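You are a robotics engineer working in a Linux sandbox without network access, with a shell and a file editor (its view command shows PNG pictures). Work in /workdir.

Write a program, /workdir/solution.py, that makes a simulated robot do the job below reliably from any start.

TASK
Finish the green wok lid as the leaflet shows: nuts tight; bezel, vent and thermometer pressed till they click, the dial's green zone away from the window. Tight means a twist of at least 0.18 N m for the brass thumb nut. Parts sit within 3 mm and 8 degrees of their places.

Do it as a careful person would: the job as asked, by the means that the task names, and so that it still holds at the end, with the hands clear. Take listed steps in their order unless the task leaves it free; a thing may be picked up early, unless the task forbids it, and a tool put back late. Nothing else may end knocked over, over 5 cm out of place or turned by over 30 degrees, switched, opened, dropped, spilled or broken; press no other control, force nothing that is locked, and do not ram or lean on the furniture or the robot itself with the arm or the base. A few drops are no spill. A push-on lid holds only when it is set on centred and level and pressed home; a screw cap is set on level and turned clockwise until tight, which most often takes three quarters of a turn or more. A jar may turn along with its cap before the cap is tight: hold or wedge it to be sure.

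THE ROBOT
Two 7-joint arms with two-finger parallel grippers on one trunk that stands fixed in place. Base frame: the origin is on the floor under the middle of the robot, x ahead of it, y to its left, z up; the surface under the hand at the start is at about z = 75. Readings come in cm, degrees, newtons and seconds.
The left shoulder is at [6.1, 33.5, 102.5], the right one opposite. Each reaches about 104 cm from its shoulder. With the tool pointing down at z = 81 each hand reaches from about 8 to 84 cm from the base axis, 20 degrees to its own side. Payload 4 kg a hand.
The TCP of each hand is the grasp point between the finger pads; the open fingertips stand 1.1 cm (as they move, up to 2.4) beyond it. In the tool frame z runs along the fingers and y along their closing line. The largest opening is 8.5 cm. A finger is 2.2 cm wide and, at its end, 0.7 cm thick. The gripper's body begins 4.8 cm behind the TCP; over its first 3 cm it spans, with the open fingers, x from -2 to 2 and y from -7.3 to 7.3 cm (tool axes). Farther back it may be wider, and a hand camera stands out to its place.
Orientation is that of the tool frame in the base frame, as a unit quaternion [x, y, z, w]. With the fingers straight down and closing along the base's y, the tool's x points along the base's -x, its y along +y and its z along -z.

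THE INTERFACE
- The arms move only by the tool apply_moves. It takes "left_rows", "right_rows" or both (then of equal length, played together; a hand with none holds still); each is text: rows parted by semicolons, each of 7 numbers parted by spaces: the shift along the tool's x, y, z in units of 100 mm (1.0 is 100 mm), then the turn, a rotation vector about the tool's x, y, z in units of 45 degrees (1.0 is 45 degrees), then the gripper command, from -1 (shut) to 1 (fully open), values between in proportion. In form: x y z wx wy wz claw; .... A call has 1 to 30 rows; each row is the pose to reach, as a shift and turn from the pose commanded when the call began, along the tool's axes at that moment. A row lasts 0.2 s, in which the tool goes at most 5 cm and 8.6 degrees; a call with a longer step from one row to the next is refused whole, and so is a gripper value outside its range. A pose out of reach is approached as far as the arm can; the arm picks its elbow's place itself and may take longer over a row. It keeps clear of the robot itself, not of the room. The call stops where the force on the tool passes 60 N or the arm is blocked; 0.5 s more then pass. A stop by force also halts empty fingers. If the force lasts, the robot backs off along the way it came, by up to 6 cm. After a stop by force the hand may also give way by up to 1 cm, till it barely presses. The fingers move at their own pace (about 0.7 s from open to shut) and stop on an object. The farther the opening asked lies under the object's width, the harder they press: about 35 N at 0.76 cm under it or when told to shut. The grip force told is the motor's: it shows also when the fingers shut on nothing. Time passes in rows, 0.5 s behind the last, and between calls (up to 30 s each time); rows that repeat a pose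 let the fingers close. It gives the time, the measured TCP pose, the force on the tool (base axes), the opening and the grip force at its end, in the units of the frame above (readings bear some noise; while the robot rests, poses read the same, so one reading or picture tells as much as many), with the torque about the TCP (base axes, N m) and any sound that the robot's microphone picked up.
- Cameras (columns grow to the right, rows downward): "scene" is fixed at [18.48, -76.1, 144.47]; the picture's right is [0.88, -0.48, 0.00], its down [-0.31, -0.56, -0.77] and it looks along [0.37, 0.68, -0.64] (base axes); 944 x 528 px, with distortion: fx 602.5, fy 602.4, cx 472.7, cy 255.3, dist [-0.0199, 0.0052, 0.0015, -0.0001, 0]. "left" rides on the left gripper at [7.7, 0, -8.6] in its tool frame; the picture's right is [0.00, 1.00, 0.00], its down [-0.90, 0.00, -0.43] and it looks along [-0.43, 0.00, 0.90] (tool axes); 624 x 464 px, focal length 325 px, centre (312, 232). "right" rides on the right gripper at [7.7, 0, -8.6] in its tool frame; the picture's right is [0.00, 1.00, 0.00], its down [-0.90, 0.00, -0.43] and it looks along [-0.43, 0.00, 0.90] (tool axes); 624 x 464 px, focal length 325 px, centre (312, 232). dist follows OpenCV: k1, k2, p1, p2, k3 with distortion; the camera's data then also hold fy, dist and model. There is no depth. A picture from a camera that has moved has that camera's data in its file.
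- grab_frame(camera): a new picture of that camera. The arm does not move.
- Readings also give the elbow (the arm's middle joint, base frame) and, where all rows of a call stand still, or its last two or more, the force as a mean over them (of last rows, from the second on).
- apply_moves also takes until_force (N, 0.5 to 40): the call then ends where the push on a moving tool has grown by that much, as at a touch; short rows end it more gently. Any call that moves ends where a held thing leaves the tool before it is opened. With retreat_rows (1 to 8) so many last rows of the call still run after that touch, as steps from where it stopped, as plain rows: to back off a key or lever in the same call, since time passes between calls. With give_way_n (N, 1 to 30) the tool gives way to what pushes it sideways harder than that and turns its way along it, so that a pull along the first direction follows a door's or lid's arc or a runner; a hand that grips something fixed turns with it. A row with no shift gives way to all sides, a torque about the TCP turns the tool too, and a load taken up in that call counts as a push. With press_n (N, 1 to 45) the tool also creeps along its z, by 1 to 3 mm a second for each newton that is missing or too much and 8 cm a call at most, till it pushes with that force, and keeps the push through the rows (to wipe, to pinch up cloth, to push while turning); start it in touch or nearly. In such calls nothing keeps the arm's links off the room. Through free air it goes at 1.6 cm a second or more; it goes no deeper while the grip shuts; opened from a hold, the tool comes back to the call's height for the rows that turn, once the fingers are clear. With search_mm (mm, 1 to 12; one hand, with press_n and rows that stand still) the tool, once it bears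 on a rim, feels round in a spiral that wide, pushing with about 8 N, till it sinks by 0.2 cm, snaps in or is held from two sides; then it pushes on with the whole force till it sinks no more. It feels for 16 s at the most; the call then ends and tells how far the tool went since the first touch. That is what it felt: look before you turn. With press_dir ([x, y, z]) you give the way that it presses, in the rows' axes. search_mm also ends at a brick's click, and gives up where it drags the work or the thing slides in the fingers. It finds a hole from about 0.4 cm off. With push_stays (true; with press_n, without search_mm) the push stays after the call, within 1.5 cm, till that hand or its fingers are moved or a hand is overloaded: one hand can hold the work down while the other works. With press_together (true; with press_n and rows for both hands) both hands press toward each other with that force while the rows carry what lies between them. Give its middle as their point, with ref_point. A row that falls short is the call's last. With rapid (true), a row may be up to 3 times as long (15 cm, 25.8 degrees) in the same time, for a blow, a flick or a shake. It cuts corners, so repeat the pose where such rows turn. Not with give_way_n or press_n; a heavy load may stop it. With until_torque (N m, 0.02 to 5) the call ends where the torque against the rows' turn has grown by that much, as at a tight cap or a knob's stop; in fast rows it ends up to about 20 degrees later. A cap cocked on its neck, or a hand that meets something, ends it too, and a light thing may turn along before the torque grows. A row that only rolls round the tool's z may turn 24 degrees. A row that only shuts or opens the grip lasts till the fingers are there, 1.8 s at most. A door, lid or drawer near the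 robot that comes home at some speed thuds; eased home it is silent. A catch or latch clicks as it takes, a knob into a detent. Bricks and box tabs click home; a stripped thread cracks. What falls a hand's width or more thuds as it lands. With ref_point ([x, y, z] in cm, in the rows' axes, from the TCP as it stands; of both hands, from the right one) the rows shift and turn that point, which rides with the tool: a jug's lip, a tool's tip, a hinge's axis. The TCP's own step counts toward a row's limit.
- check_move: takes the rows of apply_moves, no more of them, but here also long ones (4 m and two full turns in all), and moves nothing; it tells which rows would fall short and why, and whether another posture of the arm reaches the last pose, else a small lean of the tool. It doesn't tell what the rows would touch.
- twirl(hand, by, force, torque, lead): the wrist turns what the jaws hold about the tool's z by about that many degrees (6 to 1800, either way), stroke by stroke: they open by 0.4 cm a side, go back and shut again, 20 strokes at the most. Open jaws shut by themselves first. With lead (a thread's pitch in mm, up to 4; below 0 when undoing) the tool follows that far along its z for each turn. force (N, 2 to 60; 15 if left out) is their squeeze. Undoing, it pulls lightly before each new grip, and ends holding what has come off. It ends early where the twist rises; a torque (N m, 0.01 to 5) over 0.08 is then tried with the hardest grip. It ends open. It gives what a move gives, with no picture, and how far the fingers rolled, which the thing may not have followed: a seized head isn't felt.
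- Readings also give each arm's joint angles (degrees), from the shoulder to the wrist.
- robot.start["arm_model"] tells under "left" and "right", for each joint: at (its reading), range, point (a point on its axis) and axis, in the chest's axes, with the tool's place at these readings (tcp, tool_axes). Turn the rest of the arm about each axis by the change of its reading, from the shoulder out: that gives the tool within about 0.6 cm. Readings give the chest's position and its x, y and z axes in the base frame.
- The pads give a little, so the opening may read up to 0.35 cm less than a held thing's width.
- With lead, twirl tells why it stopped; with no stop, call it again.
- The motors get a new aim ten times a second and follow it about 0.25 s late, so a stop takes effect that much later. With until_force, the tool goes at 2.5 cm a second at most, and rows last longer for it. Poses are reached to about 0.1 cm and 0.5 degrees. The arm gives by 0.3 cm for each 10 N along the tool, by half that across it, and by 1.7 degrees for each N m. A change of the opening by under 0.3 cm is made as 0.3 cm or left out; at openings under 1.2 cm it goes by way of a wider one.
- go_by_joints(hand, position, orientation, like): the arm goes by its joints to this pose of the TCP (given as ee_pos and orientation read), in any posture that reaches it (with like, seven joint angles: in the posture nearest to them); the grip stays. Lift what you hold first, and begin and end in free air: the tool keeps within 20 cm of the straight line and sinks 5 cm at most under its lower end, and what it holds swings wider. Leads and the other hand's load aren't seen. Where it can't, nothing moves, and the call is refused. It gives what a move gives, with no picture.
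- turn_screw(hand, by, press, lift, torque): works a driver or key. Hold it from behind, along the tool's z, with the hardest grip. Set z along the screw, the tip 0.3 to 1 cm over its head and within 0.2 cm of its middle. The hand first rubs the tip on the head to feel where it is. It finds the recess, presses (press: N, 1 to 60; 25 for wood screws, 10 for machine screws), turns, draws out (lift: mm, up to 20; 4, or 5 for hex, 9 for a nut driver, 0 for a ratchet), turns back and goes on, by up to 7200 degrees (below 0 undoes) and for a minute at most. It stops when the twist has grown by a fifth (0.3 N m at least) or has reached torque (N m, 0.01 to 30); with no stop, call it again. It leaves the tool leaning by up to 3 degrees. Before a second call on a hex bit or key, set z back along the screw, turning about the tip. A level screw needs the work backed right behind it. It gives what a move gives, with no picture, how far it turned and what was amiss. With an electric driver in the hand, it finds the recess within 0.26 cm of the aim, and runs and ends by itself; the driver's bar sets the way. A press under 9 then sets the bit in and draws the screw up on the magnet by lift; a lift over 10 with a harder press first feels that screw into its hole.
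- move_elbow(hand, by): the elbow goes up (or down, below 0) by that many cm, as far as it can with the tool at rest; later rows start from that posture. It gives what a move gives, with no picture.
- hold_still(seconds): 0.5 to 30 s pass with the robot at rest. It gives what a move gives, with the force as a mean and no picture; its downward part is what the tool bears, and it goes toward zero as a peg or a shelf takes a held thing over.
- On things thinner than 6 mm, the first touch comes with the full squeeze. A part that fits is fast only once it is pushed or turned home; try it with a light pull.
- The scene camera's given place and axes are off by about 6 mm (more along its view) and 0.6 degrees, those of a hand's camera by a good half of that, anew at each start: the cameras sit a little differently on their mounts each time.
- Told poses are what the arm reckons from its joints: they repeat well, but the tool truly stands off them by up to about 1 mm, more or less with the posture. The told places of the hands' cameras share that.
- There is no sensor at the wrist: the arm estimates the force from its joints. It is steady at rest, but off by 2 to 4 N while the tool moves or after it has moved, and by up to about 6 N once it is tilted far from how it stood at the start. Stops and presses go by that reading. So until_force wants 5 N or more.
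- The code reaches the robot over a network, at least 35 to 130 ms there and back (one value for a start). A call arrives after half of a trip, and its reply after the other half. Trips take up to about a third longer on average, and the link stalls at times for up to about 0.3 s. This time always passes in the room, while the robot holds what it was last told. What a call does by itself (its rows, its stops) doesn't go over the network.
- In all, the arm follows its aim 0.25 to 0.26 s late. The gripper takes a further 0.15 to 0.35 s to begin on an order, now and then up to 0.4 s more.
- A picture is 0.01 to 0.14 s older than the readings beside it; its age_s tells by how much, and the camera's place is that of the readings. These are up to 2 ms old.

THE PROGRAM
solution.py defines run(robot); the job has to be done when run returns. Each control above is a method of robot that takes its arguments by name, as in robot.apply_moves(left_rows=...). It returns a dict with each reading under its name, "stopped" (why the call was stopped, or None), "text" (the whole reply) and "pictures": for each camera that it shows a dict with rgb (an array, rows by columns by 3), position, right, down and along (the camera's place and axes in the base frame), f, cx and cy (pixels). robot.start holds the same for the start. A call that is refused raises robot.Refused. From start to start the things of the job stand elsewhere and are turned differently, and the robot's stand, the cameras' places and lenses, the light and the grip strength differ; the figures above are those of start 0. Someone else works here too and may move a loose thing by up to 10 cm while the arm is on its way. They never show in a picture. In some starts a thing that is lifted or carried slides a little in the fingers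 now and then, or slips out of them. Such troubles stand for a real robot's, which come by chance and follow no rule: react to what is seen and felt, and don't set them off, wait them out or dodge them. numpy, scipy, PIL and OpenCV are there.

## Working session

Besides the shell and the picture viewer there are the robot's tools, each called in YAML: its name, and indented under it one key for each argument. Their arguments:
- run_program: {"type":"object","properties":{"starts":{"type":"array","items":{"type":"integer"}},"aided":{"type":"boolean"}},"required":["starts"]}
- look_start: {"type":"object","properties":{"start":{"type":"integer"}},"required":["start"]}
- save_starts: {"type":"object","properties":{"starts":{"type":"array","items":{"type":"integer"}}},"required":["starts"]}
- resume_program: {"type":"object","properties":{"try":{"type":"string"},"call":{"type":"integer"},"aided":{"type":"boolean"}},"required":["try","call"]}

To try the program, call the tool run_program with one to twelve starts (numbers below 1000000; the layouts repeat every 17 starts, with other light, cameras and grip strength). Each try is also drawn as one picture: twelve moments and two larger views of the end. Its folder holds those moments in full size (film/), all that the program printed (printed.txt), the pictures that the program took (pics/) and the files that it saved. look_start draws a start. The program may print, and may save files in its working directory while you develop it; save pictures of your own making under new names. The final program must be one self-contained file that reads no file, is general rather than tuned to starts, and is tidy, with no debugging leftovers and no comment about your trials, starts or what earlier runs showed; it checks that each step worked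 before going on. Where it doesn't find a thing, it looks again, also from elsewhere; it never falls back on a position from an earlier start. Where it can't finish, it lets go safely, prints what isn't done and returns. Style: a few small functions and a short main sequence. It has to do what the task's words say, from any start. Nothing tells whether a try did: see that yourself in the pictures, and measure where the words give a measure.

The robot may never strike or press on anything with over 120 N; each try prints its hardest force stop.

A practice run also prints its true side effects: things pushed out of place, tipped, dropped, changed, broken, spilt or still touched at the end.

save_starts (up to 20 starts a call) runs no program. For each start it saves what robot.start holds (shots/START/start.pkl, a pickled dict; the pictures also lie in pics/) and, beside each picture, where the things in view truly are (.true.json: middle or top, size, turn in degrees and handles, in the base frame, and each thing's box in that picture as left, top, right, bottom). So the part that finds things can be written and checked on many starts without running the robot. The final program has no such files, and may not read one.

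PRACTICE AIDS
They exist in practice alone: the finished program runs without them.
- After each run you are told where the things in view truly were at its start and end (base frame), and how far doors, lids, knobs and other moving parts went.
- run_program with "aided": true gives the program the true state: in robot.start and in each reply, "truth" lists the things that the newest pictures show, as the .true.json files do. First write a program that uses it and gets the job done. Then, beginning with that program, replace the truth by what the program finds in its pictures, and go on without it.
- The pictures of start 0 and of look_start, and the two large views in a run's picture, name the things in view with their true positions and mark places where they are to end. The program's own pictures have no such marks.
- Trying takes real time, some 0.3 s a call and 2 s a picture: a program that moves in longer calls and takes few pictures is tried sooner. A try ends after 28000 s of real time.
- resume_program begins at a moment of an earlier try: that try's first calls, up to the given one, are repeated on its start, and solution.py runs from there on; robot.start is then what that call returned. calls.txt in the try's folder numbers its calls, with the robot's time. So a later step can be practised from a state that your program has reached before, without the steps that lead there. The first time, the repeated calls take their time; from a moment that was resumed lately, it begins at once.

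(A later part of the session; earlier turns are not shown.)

```bash
cd /workdir; cat src/e_arm.py src/f_plan.py
```

```text
# ---------------------------------------------------------------- the arms

UPPER_ARM, FOREARM, WRIST_TO_TCP = 42.1, 31.4, 30.95
EASY_REACH, FULL_REACH = 72.0, 73.2
TRAVEL_HEIGHT = TABLE + STUD_TOP + 1.5


def between(start, goal, swing, stride=4.5):
    """Poses from one to the other, the tool swinging by so many degrees about the vertical."""
    rest = Rotation.from_matrix(start[:3, :3].T @ turn(UP, -swing) @ goal[:3, :3]).as_rotvec()
    way = goal[:3, 3] - start[:3, 3]
    count = int(max(np.linalg.norm(way) / stride, np.hypot(swing, np.degrees(np.linalg.norm(rest))) / 7.5)) + 1
    return np.array([pose(start[:3, 3] + share * way,
                          turn(UP, share * swing) @ start[:3, :3] @ Rotation.from_rotvec(share * rest).as_matrix())
                     for share in np.arange(1, count + 1) / count])


class Arm:
    def __init__(self, robot, side):
        self.robot, self.side, self.readings = robot, side, robot.start
        self.sign = 1 if side == 'left' else -1
        chest = pose(robot.start['chest position'], np.transpose(robot.start['chest axes']))
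        self.shoulder = apply(chest, robot.start['arm_model'][side]['point'][1])
        self.width = FULL_OPENING
        self.mount = calibrate(robot.start['pictures'][side], self.opening)[0]
        self.load, self.clicks = None, 0

    def reading(self, name):
        return np.array(self.readings[f'{self.side}_{name}'], float)

    @property
    def tool(self):
        return pose(self.reading('ee_pos'), Rotation.from_quat(self.reading('orientation')).as_matrix())

    @property
    def opening(self):
        return float(self.reading('opening'))

    def look(self):
        picture = self.robot.grab_frame(camera=self.side)['pictures'][self.side]
        held = [Thing(self.load.name, self.tool @ self.load.held)] if self.load else []
        return View(picture, self.tool, self.mount, self.opening, held)

    def to_wrist(self, tools):
        return tools[:, :3, 3] - WRIST_TO_TCP * tools[:, :3, 2] - self.shoulder

    def posture(self, tools):
        """With the elbow up: the wrist's distance, the upper arm's slope, the wrist's bend and the tool's roll."""
        wrist = self.to_wrist(tools)
        reach, along = np.linalg.norm(wrist, axis=1, keepdims=True), unit(wrist)
        foot = (UPPER_ARM ** 2 - FOREARM ** 2 + reach ** 2) / (2 * reach)
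        elbow = foot * along + np.sqrt(np.maximum(UPPER_ARM ** 2 - foot ** 2, 0)) * unit(UP - along * along[:, 2:])
        hinge = np.cross(wrist - elbow, tools[:, :3, 2])
        roll = np.degrees(np.arctan2(np.sum(hinge * -tools[:, :3, 0], axis=1), np.sum(hinge * -tools[:, :3, 1], axis=1)))
        slope = angle_between(elbow, UP) * np.sign(np.sum(elbow[:, :2] * wrist[:, :2], axis=1))
        return reach[:, 0], slope, angle_between(wrist - elbow, tools[:, :3, 2]), roll

    def strain(self, tools):
        """How awkward these poses are for the arm; infinite where it can't take them."""
        reach, slope, bend, roll = self.posture(tools)
        limits = [(reach, 69, FULL_REACH), (-reach, -38, -28), (-slope, -22, -6), (-bend, -35, -18), (bend, 100, 112),
                  (np.abs(roll), 100, 150)]
        shares = np.array([np.maximum(value - easy, 0) / (most - easy) for value, easy, most in limits])
        return np.where(shares.max(axis=0) > 1, np.inf, 4 * (shares ** 2).sum(axis=0))

    def within_reach(self, tools):
        """The poses, drawn toward the shoulder where they are too far from it."""
        wrist, tools = self.to_wrist(tools), tools.copy()
        excess = np.hypot(*wrist[:, :2].T) - np.sqrt(EASY_REACH ** 2 - wrist[:, 2] ** 2)
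        tools[:, :2, 3] -= np.maximum(excess, 0)[:, None] * unit(wrist[:, :2])
        return tools

    def call(self, control, **arguments):
        """Runs a control, counts the clicks that were heard, and tells why it stopped."""
        try:
            self.readings = getattr(self.robot, control)(**arguments)
        except self.robot.Refused as refusal:
            raise Setback(f'{control} was refused: {refusal}') from refusal
        self.clicks += self.readings['text'].count('snap')
        if self.load and self.opening < self.load.width - 0.55:
            name, self.load = self.load.name, None
            raise Setback(f'the {name} has left the fingers')
        return self.readings['stopped']

    def play(self, tools, **options):
        """Moves through up to 30 poses. Tells why it stopped."""
        steps = inverse(self.tool) @ tools
        rows = np.c_[steps[:, :3, 3] / 10, Rotation.from_matrix(steps[:, :3, :3]).as_rotvec(degrees=True) / 45,
                     np.full(len(steps), np.clip(2 * self.width / FULL_OPENING - 1, -1, 1))]
        text = ';'.join(' '.join(f'{value:.5f}' for value in row) for row in rows)
        return self.call('apply_moves', **{f'{self.side}_rows': text}, **options)

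    def follow(self, tools):
        """Moves through poses in free air."""
        for leg in np.array_split(tools, len(tools) // 30 + 1):
            stopped = self.play(leg)
            if not stopped and 0.5 < np.linalg.norm((self.tool - leg[-1])[:3, 3]) < 4:
                stopped = self.play(between(self.tool, leg[-1], 0, 2))
            if stopped or np.linalg.norm((self.tool - leg[-1])[:3, 3]) > 1:
                raise Setback(f'the {self.side} arm did not get through: {stopped or "it fell short"}')

    def settle(self, goal):
        """Goes to a pose nearby, and corrects what is left over."""
        for _ in range(3):
            self.follow(np.concatenate([between(self.tool, goal, 0, 1.5), [goal] * 2]))
            if distance(self.tool, goal) < 0.07:
                break

    def lower(self, by, force=7, stride=0.3):
        """Goes straight down until it has gone so far or touches. Tells whether it touched."""
        return bool(self.play(between(self.tool, shifted(self.tool, -by * UP), 0, max(stride, by / 29)), until_force=force))

    def rise(self, by):
        self.follow(self.within_reach(between(self.tool, shifted(self.tool, by * UP), 0, 2)))

    def open_to(self, width):
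        self.width = np.clip(width, 0, FULL_OPENING)
        self.play(np.array([self.tool]))

    def swing_to(self, goal):
        """The way across to a pose, swinging to the side that keeps the wrist's roll within its range."""
        def final_roll(way):
            rolls = np.r_[self.sign * self.reading('joint angles')[6], self.posture(way)[3]]
            return abs(np.unwrap(rolls, period=360)[-1])

        swing = wrapped(tool_yaw(goal) - tool_yaw(self.tool))
        ways = [between(self.tool, goal, angle, 4) for angle in (swing, swing - np.copysign(360, swing))]
        return ways[1] if final_roll(ways[0]) > 180 > final_roll(ways[1]) else ways[0]

    def travel(self, goal, relief):
        """Goes up as far as the things on the way ask for, across, and down to a pose."""
        start, way = self.tool, self.swing_to(goal)
        points = hand_points(round(max(self.width, self.opening), 1))
        if self.load:
            points = np.vstack([points, apply(self.load.held, self.load.shape.points)])
        lowest = (way[:, 2, :3] @ points.T).min(axis=1)
        clear = way[:, 2, 3] + relief.lift_needed(self.within_reach(way), points)[:, -1]
        way[:, 2, 3] = np.maximum(way[:, 2, 3], max(clear.max(), TRAVEL_HEIGHT - lowest.min()))
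        top = shifted(start, max(way[0, 2, 3] - start[2, 3], 0) * UP)
        way = np.concatenate([between(start, top, 0, 3), way, between(way[-1], goal, 0, 3), [goal]])
        self.follow(self.within_reach(way))

    @property
    def home(self):
        return pose([self.shoulder[0] + 38, self.shoulder[1] + 20 * self.sign, TABLE + 23], tool_axes(180 + 28 * self.sign))

    def park(self, relief):
        if distance(self.tool, self.home) > 3:
            self.travel(self.home, relief)

    def unwind(self):
        """Goes home by its joints, in the posture that the plans count on."""
        self.call('go_by_joints', hand=self.side, position=self.home[:3, 3].tolist(), like=[-28, 25, 0, 85, 0, 70, 0],
                  orientation=Rotation.from_matrix(self.home[:3, :3]).as_quat().tolist())


# ---------------------------------------------------------------- choosing a grip

CLEARANCE, SQUEEZE = 1.0, 0.8
STEEPEST = 62.0


@dataclass
class Load:
    """A part in the fingers: its pose in the tool frame, its width between them and how often it would not go in."""
    name: str
    held: np.ndarray
    width: float
    misses: int = 0

    @property
    def shape(self):
        return SHAPES[self.name]


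@dataclass
class Goal:
    """The poses that a part may be given. If it is keyed, only the first is right and the others are its spins."""
    poses: np.ndarray
    step: Step = None
    keyed: bool = False
    lean: float = STEEPEST
    drop: float = 0.2


@dataclass
class Plan:
    """The tool's poses for taking a part and for setting it, and how far above its goal it has to be let go."""
    cost: float
    arm: Arm
    load: Load
    goal: Goal
    place: np.ndarray
    drop: float
    pick: np.ndarray = None
    part: Thing = None


def cheapest(plans):
    return min((plan for plan in plans if plan and np.isfinite(plan.cost)), key=lambda plan: plan.cost, default=None)


@functools.cache
def grips(name):
    """The ways to hold a part across its axis, each with a cost for how little of it the pads cover."""
    shape, kind, found = SHAPES[name], KINDS[name], []
    heights = np.arange(0.01, shape.height, 0.02)
    radii = shape.CELL * np.array([np.flatnonzero(shape.section[int(h / shape.CELL) + 1]).max() for h in heights])
    offsets = (0, -0.6, 0.6, -2.5, 2.5) if shape.long else (0,) if kind.wall else (0, -0.35, 0.35, -0.7, 0.7)
    for lean, offset, depth in itertools.product(range(-180, 180, 10), offsets, (-0.1, 0.05, 0.15, 0.3, 0.45, 0.65, 0.9)):
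        axes, along, off = tool_axes(0, lean).T, offset * shape.long, offset * (not shape.long)
        x, _, z = (np.outer(heights - kind.grip_height, axes[:, 2]) + [off, 0, -depth]).T
        radius = radii[(np.abs(x) < PAD_HALF_WIDTH + 0.2) & (z < 0.15)].max(initial=0)
        covered = 0.02 * np.sum((np.abs(x) < PAD_HALF_WIDTH - 0.2) & (z < 0) & (radii > radius - 0.09))
        if covered < 0.19 or radius < 0.7 * shape.radius:
            continue
        width = kind.wall or 2 * (radius + shape.core[1])
        cost = 8 * (1.3 - min(covered / min(0.8, 0.7 * shape.height), 1) - min(depth + 0.15, 0.3)) + 2 * abs(offset)
        for side, roll in itertools.product((-1, 1) if kind.wall else (0,), (0, -9, 9) if shape.long and depth > 0.4 else (0,)):
            middle = [off, side * (shape.radius - width / 2), fingertip(width) - depth]
            rolled = axes @ turn([1, 0, 0], roll)
            found.append((cost + abs(roll) / 2, Load(name, pose(middle - rolled @ [along, 0, kind.grip_height], rolled), width)))
    return found


def spins(shape, first=0):
    """The turns about its axis that leave a part's outline as it is."""
    return np.array([pose(axes=turn(UP, first + angle)) for angle in range(0, 360, 180 if shape.long else 10)])


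def leans(tools):
    return 180 - tilt(tools)


def rate(arm, relief, load, tools, goal=None):
    """The cost of having the hand at each of these poses, and how far above each it has to stay."""
    rise = goal.step.depth + 0.5 if goal and goal.step else 0
    costs = np.maximum(arm.strain(tools), arm.strain(shifted(tools, rise * UP))) + (leans(tools) / 28) ** 2 + leans(tools) / 20
    costs[(leans(tools) > (goal.lean + 2 if goal else STEEPEST)) | (np.abs(tools[:, 2, 1]) > 0.3)] = np.inf
    lifts, able = np.zeros(len(tools)), np.isfinite(costs)
    if able.any():
        needed = np.maximum(*[relief.lift_needed(tools[able], hand_points(round(load.width + extra, 1)))
                              for extra in (0, CLEARANCE)])
        lifts[able] = np.maximum(needed[:, 0], 0)
        cramped = (needed[:, 1:3] > lifts[able, None] + 0.11) @ [4, 1.5] + 0.5 * (needed[:, 3] > lifts[able] + 2.1)
        costs[able] += np.where(needed[:, 0] > (goal.drop if goal else 0), np.inf, cramped + 2 * lifts[able])
    return costs, lifts


def plan_place(arm, relief, load, goal):
    """The easiest way for an arm to bring a load to its goal."""
    held = load.held
    if not goal.keyed and not load.shape.long:
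        held = held @ pose(axes=turn(UP, heading(held[1, :2]) - 90))
    places = goal.poses[:1 if goal.keyed else None] @ inverse(held)
    costs, lifts = rate(arm, relief, load, places, replace(goal, lean=goal.lean + 3, drop=goal.drop + 0.25))
    costs += np.abs(arm.posture(places)[3] - arm.posture(arm.tool[None])[3]) / 200
    return Plan(costs.min(), arm, load, goal, places[costs.argmin()], lifts[costs.argmin()])


def plan_move(arms, relief, part, goal):
    """The easiest way for one arm to take a part from where it is to its goal, or None."""
    lying = 3 < tilt(part.where) < 177 and not part.shape.long
    turns = spins(part.shape, heading(part.where[2, :2]) if lying else 0)
    options, best = [], None
    for cost, load in grips(part.name):
        least = [leans(poses @ inverse(load.held)).min() for poses in (part.where @ turns, goal.poses)]
        if least[0] <= STEEPEST and least[1] <= goal.lean + 2 and (goal.lean or abs(load.held[0, 3]) < 0.1):
            options.append((cost + sum(least) / 20, cost, load))
    for (least, cost, load), arm in itertools.product(sorted(options, key=lambda option: option[0]), arms):
        if best and least > best.cost:
            break
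        picks = part.where @ turns @ inverse(load.held)
        pick_costs = rate(arm, relief, load, picks)[0]
        if not np.isfinite(pick_costs).any():
            continue
        places = (goal.poses[0] @ turns if goal.keyed else goal.poses) @ inverse(load.held)
        place_costs, lifts = rate(arm, relief, load, places, goal)
        costs = cost + pick_costs[:, None] + place_costs + np.abs(arm.posture(picks)[3][:, None] - arm.posture(places)[3]) / 200
        if goal.keyed:
            costs[~np.eye(len(costs), dtype=bool)] = np.inf
        i, j = np.unravel_index(costs.argmin(), costs.shape)
        taken = Load(part.name, inverse(picks[i]) @ part.where, load.width)
        best = cheapest([best, Plan(costs[i, j], arm, taken, goal, places[j], lifts[j], picks[i], part)])
    return best


def seat_goal(step, lid):
    kind = KINDS[step.name]
    return Goal(step.on(lid) @ spins(SHAPES[step.name]), step, step.name == 'thermometer', kind.lean, kind.drop)


def table_goal(name, rest, relief):
    """The part lying at this tilt on one of the roomiest spots of the table that both arms reach."""
    shape, poses = SHAPES[name], []
    spots = level_grid([50, 0, TABLE], (12, 30), 0.5)
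    room = 0.5 * cv2.distanceTransform(np.uint8(relief.under(spots)[..., 2] <= TABLE), cv2.DIST_L2, 5)
    worth = np.minimum(room, shape.span + 7) - np.linalg.norm(spots - [47, 0, TABLE], axis=-1) / 10
    worth[room < shape.span + 1] = -np.inf
    while len(poses) < 4 * 36 and np.isfinite(worth.max()):
        spot = spots[np.unravel_index(worth.argmax(), worth.shape)]
        worth[np.linalg.norm(spots - spot, axis=-1) < 10] = -np.inf
        for angle in range(0, 360, 20):
            poses += [resting(shape, turn(UP, angle + 10 * flip) @ turn([0, 1, 0], rest) @ turn(UP, 180 * flip), spot, relief)
                      for flip in (0, 1)]
    return Goal(np.array(poses or [pose([0, 0, 0])]))


def goals(step, lid, relief, tilted):
    """Where a part that is tilted so far may go next: onto the lid, else where it can be taken in a better way."""
    yield seat_goal(step, lid)
    if step.name == 'thermometer':
        loosely = replace(step, seat=step.entry - 1)
        yield replace(seat_goal(loosely, lid), keyed=False)
    for rest in KINDS[step.name].rests[step.name in ('thermometer', 'valve'):]:
        if rest == 0 or rest < tilted - 20:
            yield table_goal(step.name, rest, relief)
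```

```bash
cd /workdir; cat src/g_sight.py; cat dev/head.py; cat dev/lib.py
```

```text
# ---------------------------------------------------------------- finding things

def ramp(values, none, full):
    return np.clip((values - none) / (full - none), 0, 1)


COLOURS = {
    'orange': lambda light, red, blue: ramp(red + 0.2 * blue, 0.1, 0.2) * ramp(blue, -0.1, -0.25),
    'red': lambda light, red, blue: ramp(red, 0.3, 0.55) * ramp(blue, -0.3, -0.1),
    'brass': lambda light, red, blue: ramp(blue - 0.4 * np.maximum(light, 0), -0.15, -0.35) * ramp(red + 0.2 * blue, 0.16, 0.08),
    'beech': lambda light, red, blue: ramp(0.6 * light + 3 * red - 0.3 * blue, -0.02, 0.3) * ramp(red, 0.3, 0.2),
    'pine': lambda light, red, blue: ramp(light + 2 * red, -0.15, 0.3) * ramp(red, -0.1, -0.05),
    'glass': lambda light, red, blue: ramp(red, -0.13, -0.2) * ramp(red, -0.5, -0.36) * ramp(light, -0.3, -0.1),
    'white': lambda light, red, blue: ramp(blue, 0.08, 0.18) * ramp(abs(red + 0.13), 0.12, 0.06) * ramp(light, -0.55, -0.25),
    'dial': lambda light, red, blue: ramp(np.maximum(blue, 0.4 * abs(red) * (light > 0.1)), 0.08, 0.18) * ramp(light + np.maximum(red, 0), -0.6, -0.25),
    'black': lambda light, red, blue: ramp(blue - 0.35 * light, 0.22, 0.38) * ramp(abs(red + 0.08), 0.35, 0.2) * ramp(light, 0, -0.2),
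    'print': lambda light, red, blue: ramp(np.maximum(blue, -red), 0.08, 0.16),
    'green': lambda light, red, blue: ramp(red, -0.2, -0.4),
}


def level_grid(middle, half, cell):
    """Points on a level plane; rows run along x and columns along y."""
    xs, ys = [np.arange(-round(h / cell), round(h / cell) + 1) * cell for h in np.broadcast_to(half, 2)]
    return np.stack(np.meshgrid(xs, ys, 0.0, indexing='ij'), axis=-1)[:, :, 0] + middle


def colour_map(view, colour, grid, others=()):
    """At each point: 0.5 where the view shows the colour, -0.5 where it shows another, 0 where it shows nothing."""
    seen = unhidden(grid, view, others)
    likeness = COLOURS[colour](*cv2.split(view.sample(view.tints, view.project(grid))))
    return (likeness - 0.5) * seen, seen


def outline(shape, where, grid, eye):
    """Which points of a grid the shape covers or lies behind, as seen from a point."""
    beyond = (grid + 12 * unit(grid - eye)).reshape(-1, 3)
    return shape.hides(apply(inverse(where), beyond), apply(inverse(where), eye)).reshape(grid.shape[:2])


def contrast(colours, seen, inside, rim=3):
    """For each shift of an outline, how much more of the colour lies inside it than close round it."""
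    around = cv2.dilate(inside.astype(np.uint8), cv2.getStructuringElement(cv2.MORPH_ELLIPSE, (2 * rim + 1,) * 2)) > inside

    def mean(mask):
        total, count = [cv2.filter2D(np.float32(image), -1, np.float32(mask), borderType=cv2.BORDER_CONSTANT)
                        for image in (colours, seen)]
        return total / np.maximum(count, 0.7 * mask.sum() + 1)

    return mean(inside) - mean(around)


def likely_spots(solid, colour, views, ground, headings=(0,), cell=0.25, count=8):
    """The points and headings at which the colour makes a patch like the solid's top, the likeliest first."""
    grid = level_grid([62, 0, 0], (36, 58), cell)
    grid[..., 2] = ground.under(grid)[..., 0] + solid.middle[2]
    colours, seen = np.sum([colour_map(view, colour, grid) for view in views], axis=0)
    patch = level_grid(solid.middle, solid.span + 5 * cell, cell)
    scores = np.array([contrast(colours / np.maximum(seen, 1), seen > 0, outline(solid, pose(axes=turn(UP, angle)), patch, 500 * UP))
                       for angle in headings])
    best, spots = scores.max(axis=0), []
    while len(spots) < count and best.max() > 0.2:
        at = np.unravel_index(best.argmax(), best.shape)
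        spots.append((grid[at], headings[scores[:, at[0], at[1]].argmax()]))
        best[np.linalg.norm((grid - grid[at])[..., :2], axis=-1) < solid.span] = 0
    return spots


def nearest_views(views, solid, where, others=(), count=3):
    """The views that show the most of a solid, from near and from above."""
    points = apply(where, solid.points[::7] + (solid.middle - solid.points[::7]) * 0.1)
    shares = [unhidden(points + 0.5 * UP, view, others).mean() for view in views]
    worth = [share ** 3 / np.sum((view.eye - where[:3, 3]) ** 2) for share, view in zip(shares, views)]
    return [views[i] for i in np.argsort(worth)[::-1][:count] if shares[i] > 0.55 and worth[i] > 0.3 * max(worth)]


class Surroundings:
    """What some views show of a part's colour round a point."""

    def __init__(self, name, point, views, others):
        self.name, self.shape, self.views = name, SHAPES[name], views
        self.cell = np.clip(self.shape.span / 14, 0.1, 0.2)
        self.grid = level_grid(point, np.hypot(self.shape.span, self.shape.height / 2) + 1.7, self.cell)
        self.maps = [colour_map(view, KINDS[name].colour, self.grid, others) for view in views]
        self.offsets = self.grid - point

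    def match(self, where, reach=1.2):
        """The part at this pose, moved level by as far as the reach to where its colour fits best."""
        scores = np.mean([contrast(*colours, outline(self.shape, where, self.grid, view.eye))
                          for colours, view in zip(self.maps, self.views)], axis=0)
        scores[np.linalg.norm(self.offsets, axis=-1) > reach] = -1
        at = np.unravel_index(scores.argmax(), scores.shape)
        return Thing(self.name, shifted(where, self.offsets[at]), scores[at])


def resting(shape, axes, point, ground):
    """The pose with these axes in which the shape lies on the ground with its middle over the point."""
    where = pose(point - axes @ shape.middle, axes)
    points = apply(where, shape.points)
    return shifted(where, (ground.under(points)[:, 0] - points[:, 2]).max() * UP)


def dial_turned(where, views):
    """The thermometer's pose, turned about its axis so that its y points at the green zone."""
    ring = apply(where, ring_edges([0, 0, SHAPES['thermometer'].height], 1.26, 120)[:, :3])
    tints = np.mean([view.sample(view.tints, view.project(ring)[None])[0] for view in views], axis=0)
    zones = np.zeros((120, 3))
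    zones[-10:], zones[:17], zones[17:43], zones[43:70] = (0, 1, 0), (0, 1, 0), (0, -1, -1), (0, -0.5, 1)
    scores = [np.sum(np.roll(zones - zones.mean(axis=0), shift, axis=0) * tints) for shift in range(120)]
    return where @ pose(axes=turn(UP, 3 * np.argmax(scores)))


def ways_to_lie(shape, where, ground):
    """The pose set down on the ground and, where that is uneven, also tipped as far as it would go."""
    middle, axes = apply(where, shape.middle), where[:3, :3]
    ways = [resting(shape, axes, middle, ground)]
    if np.ptp(ground.under(apply(where, shape.points))[:, 0]) > 0.1:
        tips = [turn(turn(UP, a)[0], by) for a in range(0, 360, 15) for by in range(6, 31, 2)]
        tipped = min((resting(shape, tip @ axes, middle, ground) for tip in tips), key=lambda at: apply(at, shape.middle)[2])
        if apply(tipped, shape.middle)[2] < apply(ways[0], shape.middle)[2]:
            ways.append(tipped)
    return ways


def refined(where, near, others, loose=False):
    """The part, fitted from this pose to the edges in the views and scored by edges and colour."""
    if near.name == 'thermometer':
        where = dial_turned(where, near.views)
    scale = max(view.focal / np.linalg.norm(view.eye - where[:3, 3]) for view in near.views)
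    reaches = np.maximum(np.array([0.35, 0.25, 0.15, 0.1, 0]) * scale, 2).round()
    spin = 6 if near.shape.long or near.name == 'thermometer' or 35 < tilt(where) < 145 else 0.1
    slack = [0.4, 0.4, 0.1, 1, 1, spin] if loose else [0.4, 0.4, 0.02, 0.1, 0.1, spin]
    where, met = fit(near.shape, where, near.views, slack, reaches, others=others)
    return Thing(near.name, where, met + near.match(where, 0).score)


def readings_at(name, point, angle, views, ground, others):
    """The ways in which a part may be lying at about this point, the one that the views bear out best first."""
    shape, kind = SHAPES[name], KINDS[name]
    views = nearest_views(views, shape, pose(point - shape.middle, turn(UP, angle)), others)
    near, found = Surroundings(name, point, views, others), []
    for rest, lift in itertools.product(kind.rests if views else (), (0, STAND_TOP * UP) if name == 'shield' else (0,)):
        angles = angle + np.array([-4, 0, 4]) if shape.long else range(0, 360, 20 if rest % 180 else 360)
        poses = [shifted(resting(shape, turn(UP, a) @ turn([1, 0, 0], rest), point, ground), lift) for a in angles]
        for match in sorted(map(near.match, poses), key=lambda part: -part.score)[:1 if shape.long else 3]:
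            for tipped, where in enumerate(ways_to_lie(shape, match.where, ground) if match.score > 0.2 else ()):
                found.append(refined(shifted(where, lift), near, others, tipped))
                found[-1].score -= 0.05 * bool(rest % 180)
    return sorted(found, key=lambda part: -part.score)


def find_parts(name, views, ground, others):
    shape = SHAPES[name]
    spots = likely_spots(shape, KINDS[name].colour, views, ground, range(0, 180, 10 if shape.long else 180))
    return [part for spot in spots for part in readings_at(name, *spot, views, ground, others)[:1]]


def find_patch(name, colour, views, headings):
    """A large thing, placed where its first solid makes the best patch of its colour."""
    spots = likely_spots(SHAPES[name].members[0][0], colour, views, Relief([]), headings, count=1)
    if not spots:
        raise Setback(f'the {name} is not to be seen')
    return Thing(name, pose([*spots[0][0][:2], TABLE], turn(UP, spots[0][1])))


def fitted_all_round(thing, shape, views, step):
    """The thing, fitted to the views from the turn about the vertical that suits them best."""
    points = apply(thing.where, shape.members[0][0].points[::5])
    views = sorted(views, key=lambda view: -view.shows(points).mean())[:3]
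    slack = [1, 1, 0.05, 0.1, 0.1, 6]
    tries = [fit(shape, thing.where @ pose(axes=turn(UP, angle)), views[:2], slack, (10, 8, 6, 4)) for angle in range(0, 360, step)]
    fits = [fit(shape, where, views, slack, (6, 5, 4, 3, 2, 2)) for where, _ in sorted(tries, key=lambda found: -found[1])[:5]]
    return Thing(thing.name, *max(fits, key=lambda found: found[1]), shape)
import pickle, time
np.set_printoptions(precision=2, suppress=True, linewidth=200)
LOG = open('log.txt', 'w', buffering=1)
VIEWS = open('views.pkl', 'wb')
NV = [0]
def note(*a):
    print(*a, file=LOG)
def fmt(T): return '%s ax%s h%.1f' % (T[:3, 3], T[:2, 2] * 57.3, heading(T[:3, 0]))
class Proxy:
    def __init__(s, robot):
        s.r, s.start, s.Refused, s.truth, s.n = robot, robot.start, robot.Refused, {}, 0
        s.seen(robot.start)
        pickle.dump({k: v for k, v in robot.start.items()}, open('start.pkl', 'wb'))
    def seen(s, r):
        if r.get('truth'): s.last = r['truth']
    def __getattr__(s, name):
        def f(**kw):
            s.n += 1
            r = getattr(s.r, name)(**kw); s.seen(r)
            side = kw.get('hand') or kw.get('camera') or ('left' if 'left_rows' in kw else 'right')
            o = {k: (v.count(';') + 1 if k.endswith('rows') and isinstance(v, str) else np.round(v, 2).tolist() if isinstance(v, (list, float)) else v) for k, v in kw.items()}
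            if name == 'grab_frame': note('  #%d look %s v%d' % (s.n, side, NV[0])); return r
            if side + '_ee_pos' not in r: note('  #%d' % s.n, name, r['text'][:300]); return r
            g = lambda k: np.array(r[side + '_' + k])
            extra = [l for l in r['text'].split('\n') if l and not l.startswith(('left_', 'right_', 'time', 'chest', 'truth'))]
            note('  #%d t%.0f' % (s.n, r['time']), name[:5], *['%s=%s' % kv for kv in o.items() if kv[0] not in ('position', 'orientation')], g('ee_pos'), 'F', g('contact_force').round(0), 'Tz %.2f' % g('torque')[2], 'w%.2f/%.0f' % (g('opening'), g('grasp_force')), 'q', g('joint angles').round(0).astype(int), '|', r['stopped'] or '', ' '.join(extra)[:400])
            return r
        return f
_look = Arm.look
def look(self):
    v = _look(self); v.index = NV[0]; NV[0] += 1
    pickle.dump(dict(call=self.robot.n, side=self.side, tool=v.tool, mount=v.mount, opening=v.opening, f=v.focal, c=v.centre, load=self.load and (self.load.name, self.load.held), truth=getattr(self.robot, 'last', None)), VIEWS); VIEWS.flush()
    return v
Arm.look = look
_run = run
def run(robot):
    _run(Proxy(robot))
import sys, glob, pickle, types, time
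sys.path.insert(0,'/workdir/dev')
import geo
from geo import load, sheet, gam
for f in sorted(glob.glob('/workdir/src/[a-y]_*.py')): exec(compile(open(f).read(),f,'exec'))
np.set_printoptions(precision=3, suppress=True, linewidth=170)
def mounts(start):
    return {s:calibrate(start['pictures'][s],start[s+'_opening'])[0] for s in ('left','right')}
def view_of(p,M,side=None):
    if 'p' in p: tool=pose(p['p'],p['R'])
    else: tool=pose(p['position'],np.c_[p['right'],p['down'],p['along']])@inverse(MOUNT)
    v=View(p,tool,M[p.get('side',side)],p.get('w',8.5)); v.raw=p['rgb']; return v
def crop(v,X,hw,hh,z,items=(),g=.7):
    u=np.round(v.project(np.asarray(X,float))).astype(int); im=cv2.copyMakeBorder(v.raw,300,300,300,300,0); u=np.clip(u,-100,700)
    c=gam(cv2.resize(im[300+u[1]-hh:300+u[1]+hh,300+u[0]-hw:300+u[0]+hw],None,fx=z,fy=z,interpolation=cv2.INTER_CUBIC),g)
    for sh,T in items:
        for q in v.project(visible_edges(sh,T,v)[:,:3]): cv2.circle(c,tuple(np.round((q-u+[hw,hh]+.5)*z-.5).astype(int).tolist()),1 if z>2.2 else 0,(255,0,255),-1)
    return c
import os
if os.path.exists('/workdir/v/a.png'): os.remove('/workdir/v/a.png')
def run_views(run):
    f=open(f'/workdir/runs/{run}/views.pkl','rb'); out=[]
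    files=[p for p in sorted(glob.glob(f'/workdir/runs/{run}/pics/*.png'),key=lambda p:int(os.path.basename(p).split('_')[0])) if not os.path.basename(p).startswith('000')]
    while True:
        try: m=pickle.load(f)
        except Exception: break
        m['file']=files[len(out)]; out.append(m)
    return out
def mview(m):
    rgb=cv2.imread(m['file'])[:,:,::-1].copy()
    v=View(dict(rgb=rgb,f=m['f'],cx=m['c'][0],cy=m['c'][1]),m['tool'],m['mount'],m['opening']); v.raw=rgb; v.meta=m; return v
def over(v,items,others=(),g=.7,z=1):
    im=gam(cv2.resize(v.raw,None,fx=z,fy=z,interpolation=cv2.INTER_CUBIC),g)
    for sh,T in items:
        for q in v.project(visible_edges(sh,T,v,others)[:,:3]): cv2.circle(im,tuple(np.round((q+.5)*z-.5).astype(int).tolist()),0,(255,0,255),-1)
    return im
NAMES={'orange window seal':'seal','window pane':'pane','heat shield':'shield','beech lid bar':'bar','white heat washer':'washer','black lid post':'post','window bezel':'bezel','black vent grommet':'grommet','red steam valve':'valve','lid thermometer':'thermometer','brass thumb nut':'nut'}
def true_pose(t):
    n=NAMES[t['name']]; R=turn(UP,t['yaw'])@turn([1,0,0],t['tilt'] if t['tilt']>170 else 0)
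    return n,pose(np.array(t['centre'])-R@[0,0,SHAPES[n].height/2],R)
def dataset(s,pat='*'):
    d=f'/workdir/runs/006_start{s}/'; M=mounts(load(d+'start.pkl')); out=[]
    for f in sorted(glob.glob(d+pat+'.pkl')):
        b=os.path.basename(f)[:-4]
        if b in('start','truth'): continue
        v=view_of(load(f),M); v.name=b; out.append(v)
    return out,load(d+'truth.pkl')
DS=(17,19,23,24,25,27,29,30)
def fixtures(T):
    l=[t for t in T if t['name']=='green wok lid'][0]; lid=pose([*l['centre'][:2],75],turn(UP,l['yaw']))
    sh=[t for t in T if t['name']=='heat shield'][0]; o=np.round((np.array(sh['centre'])-[75.8,-31.5,76.2])/5)*5
    lf=[t for t in T if t['name']=='wok lid leaflet'][0]
    return [Thing('lid',lid),Thing('board',pose(o+[65.2,19.5,75])),Thing('leaflet',pose([lf['centre'][0]-7.5,lf['centre'][1],75],turn(UP,lf['yaw']+90)))]
import json
class R:
    def __init__(s,st): s.start=st
def world(s):
    st=load(f'shots/{s}/start.pkl'); T={}
    for f in glob.glob(f'shots/{s}/pics/*.true.json'):
        for t in json.load(open(f))['things']: T[t['name'],tuple(t['centre'])]=t
    T=list(T.values())
    if not any(t['name']=='wok lid leaflet' for t in T): T.append(dict(name='wok lid leaflet',centre=[89,-6,0],yaw=-90))
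    arms=[Arm(R(st),sd) for sd in('left','right')]
    fix=fixtures(T); parts=[Thing(*true_pose(t)) for t in T if t['name'] in NAMES]
    for p in parts:
        if p.name=='shield': fix.append(Thing('stand',p.where)); p.where[2,3]=76.2
        elif p.name in('seal','pane'): p.where[2,3]=76.8
        else: p.where=ways_to_lie(p.shape,p.where,Relief(fix[:2]))[-1]
    if s==13:
        g=[p for p in parts if p.name=='grommet'][0]; g.where=resting(g.shape,turn(UP,30)@turn([1,0,0],90),g.middle,Relief([]))
    return arms,fix,parts
```

```bash
cd /workdir; cat dev/mech.py; cat /tmp/s5* 2>/dev/null | head -80; cat lg
```

```text
NAMES={'orange window seal':'seal','window pane':'pane','heat shield':'shield','beech lid bar':'bar','white heat washer':'washer','black lid post':'post','window bezel':'bezel','black vent grommet':'grommet','red steam valve':'valve','lid thermometer':'thermometer','brass thumb nut':'nut'}

def measure_load(arm, view):
    load = arm.load
    if abs(arm.opening - load.width) > 0.45:
        raise Setback('lost')
    keyed = load.name == 'thermometer'
    where, met = fit(load.shape, view.tool @ load.held, [view], [0.2, 0.03, 0.1, 0.7, 2, 4 if keyed else 0.5], (5, 4, 3, 2, 2), view.tool[:3, :3])
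    held = inverse(view.tool) @ where
    note('held', load.name, 'met %.2f' % met, 'moved', held[:3, 3] - load.held[:3, 3], Rotation.from_matrix(held[:3, :3] @ load.held[:3, :3].T).as_rotvec(degrees=True), 'w', arm.opening)
    load.held = held

def run(robot):
    arms = [Arm(robot, side) for side in ('left', 'right')]
    T = {}
    def gather():
        for t in robot.last: T[(t['name'], tuple(t['centre']))] = t
    gather()
    empty = Relief(75, [])
    for arm in arms:
        home = pose([44, 53 * arm.sign, 98], tool_axes(180 + 28 * arm.sign))
        arm.call('go_by_joints', hand=arm.side, position=home[:3, 3].tolist(), orientation=Rotation.from_matrix(home[:3, :3]).as_quat().tolist(), like=[-28, 25, 0, 85, 0, 70, 0])
    for arm in arms:
        arm.travel(pose([66, 5 * arm.sign, 101], tool_axes(180, 25)), empty); arm.look(); gather()
        arm.park(empty)
    T = list(T.values())
    l = [t for t in T if t['name'] == 'green wok lid'][0]; lid = pose([*l['centre'][:2], 75], turn(UP, l['yaw']))
    parts = [(NAMES[t['name']], pose([*t['centre'][:2], t['foot_top_z'][0]], turn(UP, t['yaw']))) for t in T if t['name'] in NAMES]
    sh = [w for n, w in parts if n == 'shield'][0]; o = np.round((sh[:3, 3] - [75.8, -31.5, 76.2]) / 5) * 5
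    lf = [t for t in T if t['name'] == 'wok lid leaflet'][0]
    fix = [(BOARD, pose(o + [65.2, 19.5, 75])), (STAND, sh), (LEAFLET, pose([lf['centre'][0] - 9, lf['centre'][1], 75]))]
    done = []
    for st in STEPS:
        K = KINDS[st.name]; shape = SHAPES[st.name]
        plans = []
        for k, (n, w) in enumerate(parts):
            if n == st.name:
                rel = Relief(75, fix + [(LID, lid)] + [(SHAPES[s.name], s.on(lid)) for s in done] + [(SHAPES[a], b) for a, b in parts if b is not w])
                p = plan_move(arms, rel, n, w, [Goal(st.on(lid), K.lean, K.drop, n == 'thermometer', st.entry - st.seat + .3)])
                if p: plans.append((p.cost, k, p, rel))
        if not plans: print('no plan', st.name); break
        _, k, plan, rel = min(plans); n, w = parts.pop(k); arm = plan.arm
        note('=====', n, arm.side, 'cost %.1f' % plan.cost, 'drop %.2f' % plan.drop, 'held', fmt(plan.load.held), 'model', np.ravel(arm.posture(plan.pick[None])), np.ravel(arm.posture(plan.place[None])))
        try:
            for other in arms:
                if other is not arm: other.park(rel)
            arm.width = plan.load.width + CLEARANCE
            arm.travel(shifted(plan.pick, 4.5 * UP), rel)
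            view = arm.look()
            w2, met = fit(shape, w, [view], [0.3, 0.3, 0.1, 0.3, 0.3, 3], (5, 4, 3, 2, 2))
            note('part met %.2f' % met, w2[:3, 3] - w[:3, 3])
            tool = w2 @ inverse(plan.load.held)
            arm.settle(shifted(tool, 2 * UP))
            arm.lower(arm.tool[2, 3] - tool[2, 3])
            arm.open_to(plan.load.width - K.squeeze)
            held = inverse(arm.tool) @ w2
            held[1, 3] -= apply(held, [0, 0, K.grip_height])[1]
            arm.load = Load(n, held, plan.load.width)
            arm.rise(4)
            measure_load(arm, arm.look())
            hover = shifted(plan.place, (max(st.entry + 2.3, 11.8) - st.seat) * UP)
            if shape.core.any(): hover = hover @ pose([0, 3, 0])
            arm.travel(hover, rel)
            view = arm.look()
            measure_load(arm, view)
            others = [(SHAPES[s.name], s.on(lid)) for s in done] + [(shape, view.tool @ arm.load.held)]
            lid2, met = fit(LID, lid, [view], [.3, .3, .15, .2, .2, 1], (6, 4, 3, 2, 2), others=others)
            note('lid met %.2f' % met, fmt(lid2)); lid = lid2
            seat = levelled(st.on(lid))
            now = levelled(plan.place @ arm.load.held)
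            if n != 'thermometer' and not shape.core.any(): seat[:3, :3] = now[:3, :3]
            elif shape.core.any() and seat[:3, 0] @ now[:3, 0] < 0: seat = seat @ pose(axes=turn(UP, 180))
            tool = seat @ inverse(arm.load.held)
            above = shifted(tool, (st.entry - st.seat + 0.4) * UP)
            arm.line_to(shifted(above, 0.8 * UP), 2)
            arm.settle(above)
            left = lambda: (arm.tool @ arm.load.held)[2, 3] - seat[2, 3]
            arm.lower(left() - plan.drop + 0.2)
            note('after lower: left %.2f' % left(), 'lateral', (arm.tool - tool)[:2, 3])
            down = (arm.tool[:3, :3].T @ -UP).tolist()
            if K.push:
                for force in (10, 18, 26):
                    arm.follow(np.array([arm.tool] * 5), press_n=force, press_dir=down)
                    note('after press: left %.2f' % left())
            elif n == 'nut':
                for k in range(5):
                    r = arm.call('twirl', hand=arm.side, by=720, force=15, torque=0.25, lead=1.0)
                    note('after twirl: left %.2f' % left())
                    if r['stopped']: break
            elif left() > plan.drop + 0.4:
                arm.follow(np.array([arm.tool] * 5), press_n=10, press_dir=down, search_mm=3)
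                note('after search: left %.2f' % left())
                arm.lower(max(left() - plan.drop + 0.2, 0.1))
            arm.open_to(plan.load.width + CLEARANCE); arm.load = None
            arm.rise(max(st.entry - st.seat + 2, 4))
            view = arm.look()
            w3, met = fit(shape, seat, [view], [.2, .2, .2, 2, 2, 3], (5, 4, 3, 2, 2), others=others[:-1] + [(LID, lid)])
            note('check met %.2f' % met, fmt(inverse(lid) @ w3), [t for t in robot.last if NAMES.get(t['name']) == n])
            done.append(st)
        except Setback as e:
            print('setback', n, e); note('SETBACK', e); arm.load = None; arm.open_to(6); arm.rise(8)
    for arm in arms: arm.park(rel)
exec(open('dev/lib.py').read())
def fixtures(T):
    l=[t for t in T if t['name']=='green wok lid'][0]; lid=pose([*l['centre'][:2],75],turn(UP,l['yaw']))
    sh=[t for t in T if t['name']=='heat shield'][0]; o=np.round((np.array(sh['centre'])-[75.8,-31.5,76.2])/5)*5
    lf=[t for t in T if t['name']=='wok lid leaflet'][0]
    return [Thing('lid',lid),Thing('board',pose(o+[65.2,19.5,75])),Thing('leaflet',pose([lf['centre'][0]-7,lf['centre'][1],75]))]
for s in map(int,sys.argv[1:]):
    views,T=dataset(s,'survey*'); fix=fixtures(T); ground=Relief(fix[:2])
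    parts=[true_pose(t) for t in T if t['name'] in NAMES]
    t0=time.time()
    for n in KINDS:
        out=[]
        for p in find_parts(n,views,ground,fix):
            m=apply(p.where,[0,0,p.shape.height/2]); d,k,W=min((np.linalg.norm(apply(W,[0,0,SHAPES[k].height/2])-m),k,W) for k,W in parts)
            if k==n and d<1.5: out.append('OK %.2f d%.2f t%.0f/%.0f'%(p.score,d,tilt(p.where),tilt(W))+(' h%.0f'%wrapped(heading(p.where[:3,0])-heading(W[:3,0])) if n in('bar','shield','thermometer') else ''))
            else: out.append('x %.2f %s'%(p.score,k if d<4 else m[:2].round()))
        print(s,'%-11s'%n,' | '.join(out))
    print('time',time.time()-t0)
#!/bin/bash
# lg run_start from to
sed -n "$2,$3p" runs/$1/log.txt | sed -E "s/ q \[[^]]*\]//; s/apply //; s/_rows//; s/(left|right) joints allow a turn about the tool's z of: \[[^]]*\]//; s/ \((left|right) hand\): the force on the tool changed by as much as was asked; the commanded pose now lies on the row's line, as far along as the tool got/ TOUCH/; s/ press_dir=\[[^]]*\]//; s/\[\{'name.*'centre': (\[[^]]*\]).*'yaw': ([^,]*), 'tilt': ([^,]*),.*/ true \1 \2 \3/; s/stops so far.*//; s/ +/ /g" | cut -c1-${4:-260}
```

View /workdir/start0/pics/000_scene.png

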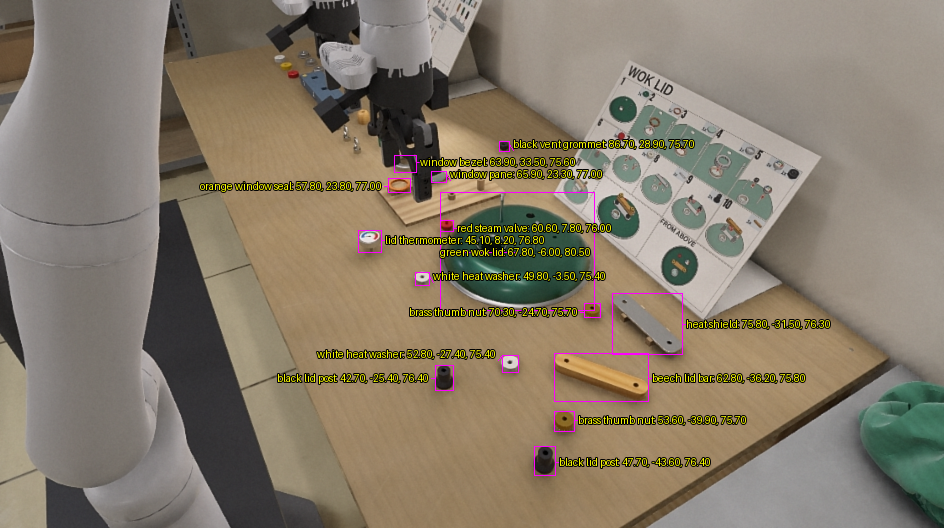

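```bash
cd /workdir; ls runs/008_start11; cat runs/008_start11/printed.txt | tail -30 | cut -c1-1500; grep -n "=====" runs/008_start11/log.txt | cut -c1-60; grep -E "^held|^lid met|^check" runs/008_start11/log.txt | cut -c1-150
```

```text
calls.txt
film
film.png
log.txt
pics
printed.txt
solution.py
start.pkl
views.pkl
setback bezel the left arm did not get through: it fell short
setback thermometer the right arm did not get through: it fell short
setback valve the right arm did not get through: it fell short
setback post lost
9:===== seal left cost 1.4 drop 0.70 held [ 0.   -0.    2.28
34:===== pane left cost 0.5 drop 0.22 held [ 0.   -0.    2.2
61:===== bezel left cost 9.6 drop 0.00 held [0.26 0.   2.23]
93:===== thermometer right cost 0.1 drop 0.00 held [0.  0.  
128:===== grommet left cost 4.1 drop 0.00 held [-0.53  0.   
160:===== valve right cost 0.4 drop 0.00 held [-0.    0.    
191:===== washer left cost 0.7 drop 0.08 held [ 0.   -0.    
218:===== washer right cost 1.0 drop 0.00 held [0.   0.   2.
244:===== shield right cost 3.9 drop 0.63 held [0.   0.   1.
271:===== post right cost 2.0 drop 0.00 held [-0.    0.    3
283:===== post right cost 2.0 drop 0.00 held [-0.    0.    3
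309:===== bar right cost 0.0 drop 0.00 held [-0.    0.    2.
340:===== nut left cost 0.6 drop 0.00 held [0.   0.   2.73] 
374:===== nut right cost 1.5 drop 0.00 held [0.   0.   2.88]
held seal met 0.08 moved [-0.05 -0.    0.1 ] [-0.03  0.35  0.  ] w 4.39
held seal met 0.14 moved [-0.05 -0.01  0.09] [-0.07  0.28  0.  ] w 4.39
lid met 0.72 [62.47 -7.47 74.93] ax[ 0.12 -0.23] h-88.9
check met 0.51 [ 0.03 -5.46  4.58] ax[0.44 2.67] h-30.2 [{'name': 'orange window seal', 'centre': [53.2, 23.3, 77.0], 'size': [4.6, 4.6, 0.5], 'yaw': 
held pane met 0.56 moved [-0.04 -0.   -0.  ] [-0.24 -1.04 -0.  ] w 4.6
held pane met 0.60 moved [ 0.01  0.   -0.05] [-0.13  1.59 -0.  ] w 4.6
lid met 0.70 [62.43 -7.48 74.94] ax[ 0.12 -0.29] h-88.9
check met 0.67 [ 0.05 -5.4   5.25] ax[0.46 0.77] h-30.0 [{'name': 'window pane', 'centre': [56.9, -7.7, 79.7], 'size': [4.6, 4.6, 0.5], 'yaw': -119.0,
held bezel met 0.61 moved [-0.02 -0.01 -0.04] [ 0.2  -0.02  0.02] w 5.84
held bezel met 0.71 moved [ 0. -0. -0.] [ 0.04 -0.12  0.  ] w 5.84
lid met 0.59 [62.49 -7.49 74.97] ax[ 0.02 -0.1 ] h-88.9
held thermometer met 0.71 moved [ 0.05 -0.01 -0.07] [ 0.18 -0.37 -0.11] w 3.91
held thermometer met 0.72 moved [ 0.01  0.   -0.03] [ 0.02 -0.12  0.08] w 3.91
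lid met 0.53 [62.65 -7.54 75.3 ] ax[-0.21 -0.09] h-88.5
held grommet met 0.53 moved [-0.08 -0.01  0.05] [-0.01 -0.46 -0.  ] w 2.37
held grommet met 0.53 moved [-0.01  0.    0.03] [0.12 0.51 0.01] w 2.28
lid met 0.42 [62.6  -7.47 75.15] ax[-0.42 -0.22] h-89.1
check met 0.67 [-3.92  5.86  3.79] ax[-0.36  0.44] h150.6 [{'name': 'black vent grommet', 'centre': [68.4, -3.5, 79.8], 'size': [2.4, 2.3, 1.5], 'yaw'
held valve met 0.57 moved [-0.08 -0.    0.06] [ 0.01  0.3  -0.  ] w 2.37
held valve met 0.55 moved [-0.04  0.    0.01] [ 0.01 -0.89  0.  ] w 2.37
lid met 0.38 [62.76 -7.5  75.29] ax[-0.41 -0.01] h-88.8
held washer met 0.61 moved [-0.03 -0.    0.02] [-0.01 -0.87 -0.  ] w 2.32
held washer met 0.57 moved [-0.02 -0.    0.04] [0.07 0.76 0.  ] w 2.32
lid met 0.50 [62.73 -7.46 75.14] ax[-0.59 -0.33] h-88.7
check met 0.77 [-5.18  0.06  4.29] ax[-0.25  0.09] h160.2 [{'name': 'white heat washer', 'centre': [48.4, -34.4, 75.4], 'size': [2.6, 2.5, 0.8], 'yaw'
held washer met 0.52 moved [-0.05 -0.    0.  ] [ 0.01 -0.51 -0.  ] w 2.32
held washer met 0.59 moved [-0.01 -0.    0.02] [-0.03  1.64  0.  ] w 2.32
lid met 0.41 [62.91 -7.54 75.32] ax[-0.65  0.03] h-89.2
check met 0.77 [5.14 0.03 4.33] ax[0.28 0.28] h10.5 [{'name': 'white heat washer', 'centre': [62.9, -12.7, 79.9], 'size': [2.6, 2.5, 0.8], 'yaw': -79.
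held shield met 0.49 moved [0.03 0.   0.07] [ 0.05 -0.67  0.09] w 3.36
held shield met 0.32 moved [-0.03  0.01  0.12] [ 0.04 -0.67 -0.14] w 3.4
lid met 0.42 [62.92 -7.51 75.28] ax[-0.23  0.14] h-89.2
check met 0.79 [ 0.2  -0.17  5.14] ax[-0.59 -0.4 ] h-0.1 [{'name': 'heat shield', 'centre': [62.7, -7.7, 80.4], 'size': [14.0, 3.4, 0.3], 'yaw': -89.0
held post met 0.46 moved [-0.03 -0.    0.07] [-0.    0.98 -0.  ] w 1.89
held post met 0.45 moved [-0.02 -0.    0.04] [-0.06  0.15  0.  ] w 1.89
lid met 0.34 [62.78 -7.7  75.29] ax[-0.46  0.18] h-89.5
check met 0.63 [5.36 0.08 5.4 ] ax[-0.23 -0.32] h60.4 [{'name': 'black lid post', 'centre': [62.8, -13.1, 82.0], 'size': [2.7, 2.7, 2.8], 'yaw': -22.0
held bar met 0.55 moved [ 0.03  0.   -0.06] [-0.05  0.14 -0.03] w 2.81
held bar met 0.57 moved [ 0.   -0.    0.02] [ 0.   -0.24  0.01] w 2.81
lid met 0.41 [62.78 -7.8  75.28] ax[-0.64  0.26] h-90.3
check met 0.46 [-0.05  0.    9.01] ax[ 3.49 -0.52] h-179.5 [{'name': 'beech lid bar', 'centre': [62.6, -7.8, 85.3], 'size': [13.8, 2.8, 1.6], 'yaw': 9
held nut met 0.58 moved [-0.05 -0.    0.08] [ 0.09  0.83 -0.  ] w 2.55
held nut met 0.61 moved [-0.01 -0.    0.03] [ 0.18  0.13 -0.  ] w 2.55
lid met 0.28 [62.68 -7.8  75.18] ax[-0.05  0.3 ] h-90.3
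check met 0.76 [-5.34 -0.11  9.75] ax[-0.25 -0.04] h140.3 [{'name': 'brass thumb nut', 'centre': [62.7, -2.4, 85.6], 'size': [2.6, 2.5, 1.3], 'yaw': 1
held nut met 0.65 moved [-0.05 -0.    0.  ] [-0.01  0.13 -0.  ] w 2.6
held nut met 0.69 moved [-0.    0.    0.01] [ 0.01 -0.22  0.  ] w 2.6
lid met 0.37 [62.8  -7.76 75.32] ax[-0.17  0.28] h-89.1
check met 0.76 [ 5.18 -0.16  9.74] ax[ 0.41 -0.61] h128.9 [{'name': 'brass thumb nut', 'centre': [62.6, -2.5, 85.7], 'size': [2.6, 2.5, 1.3], 'yaw': 1
```

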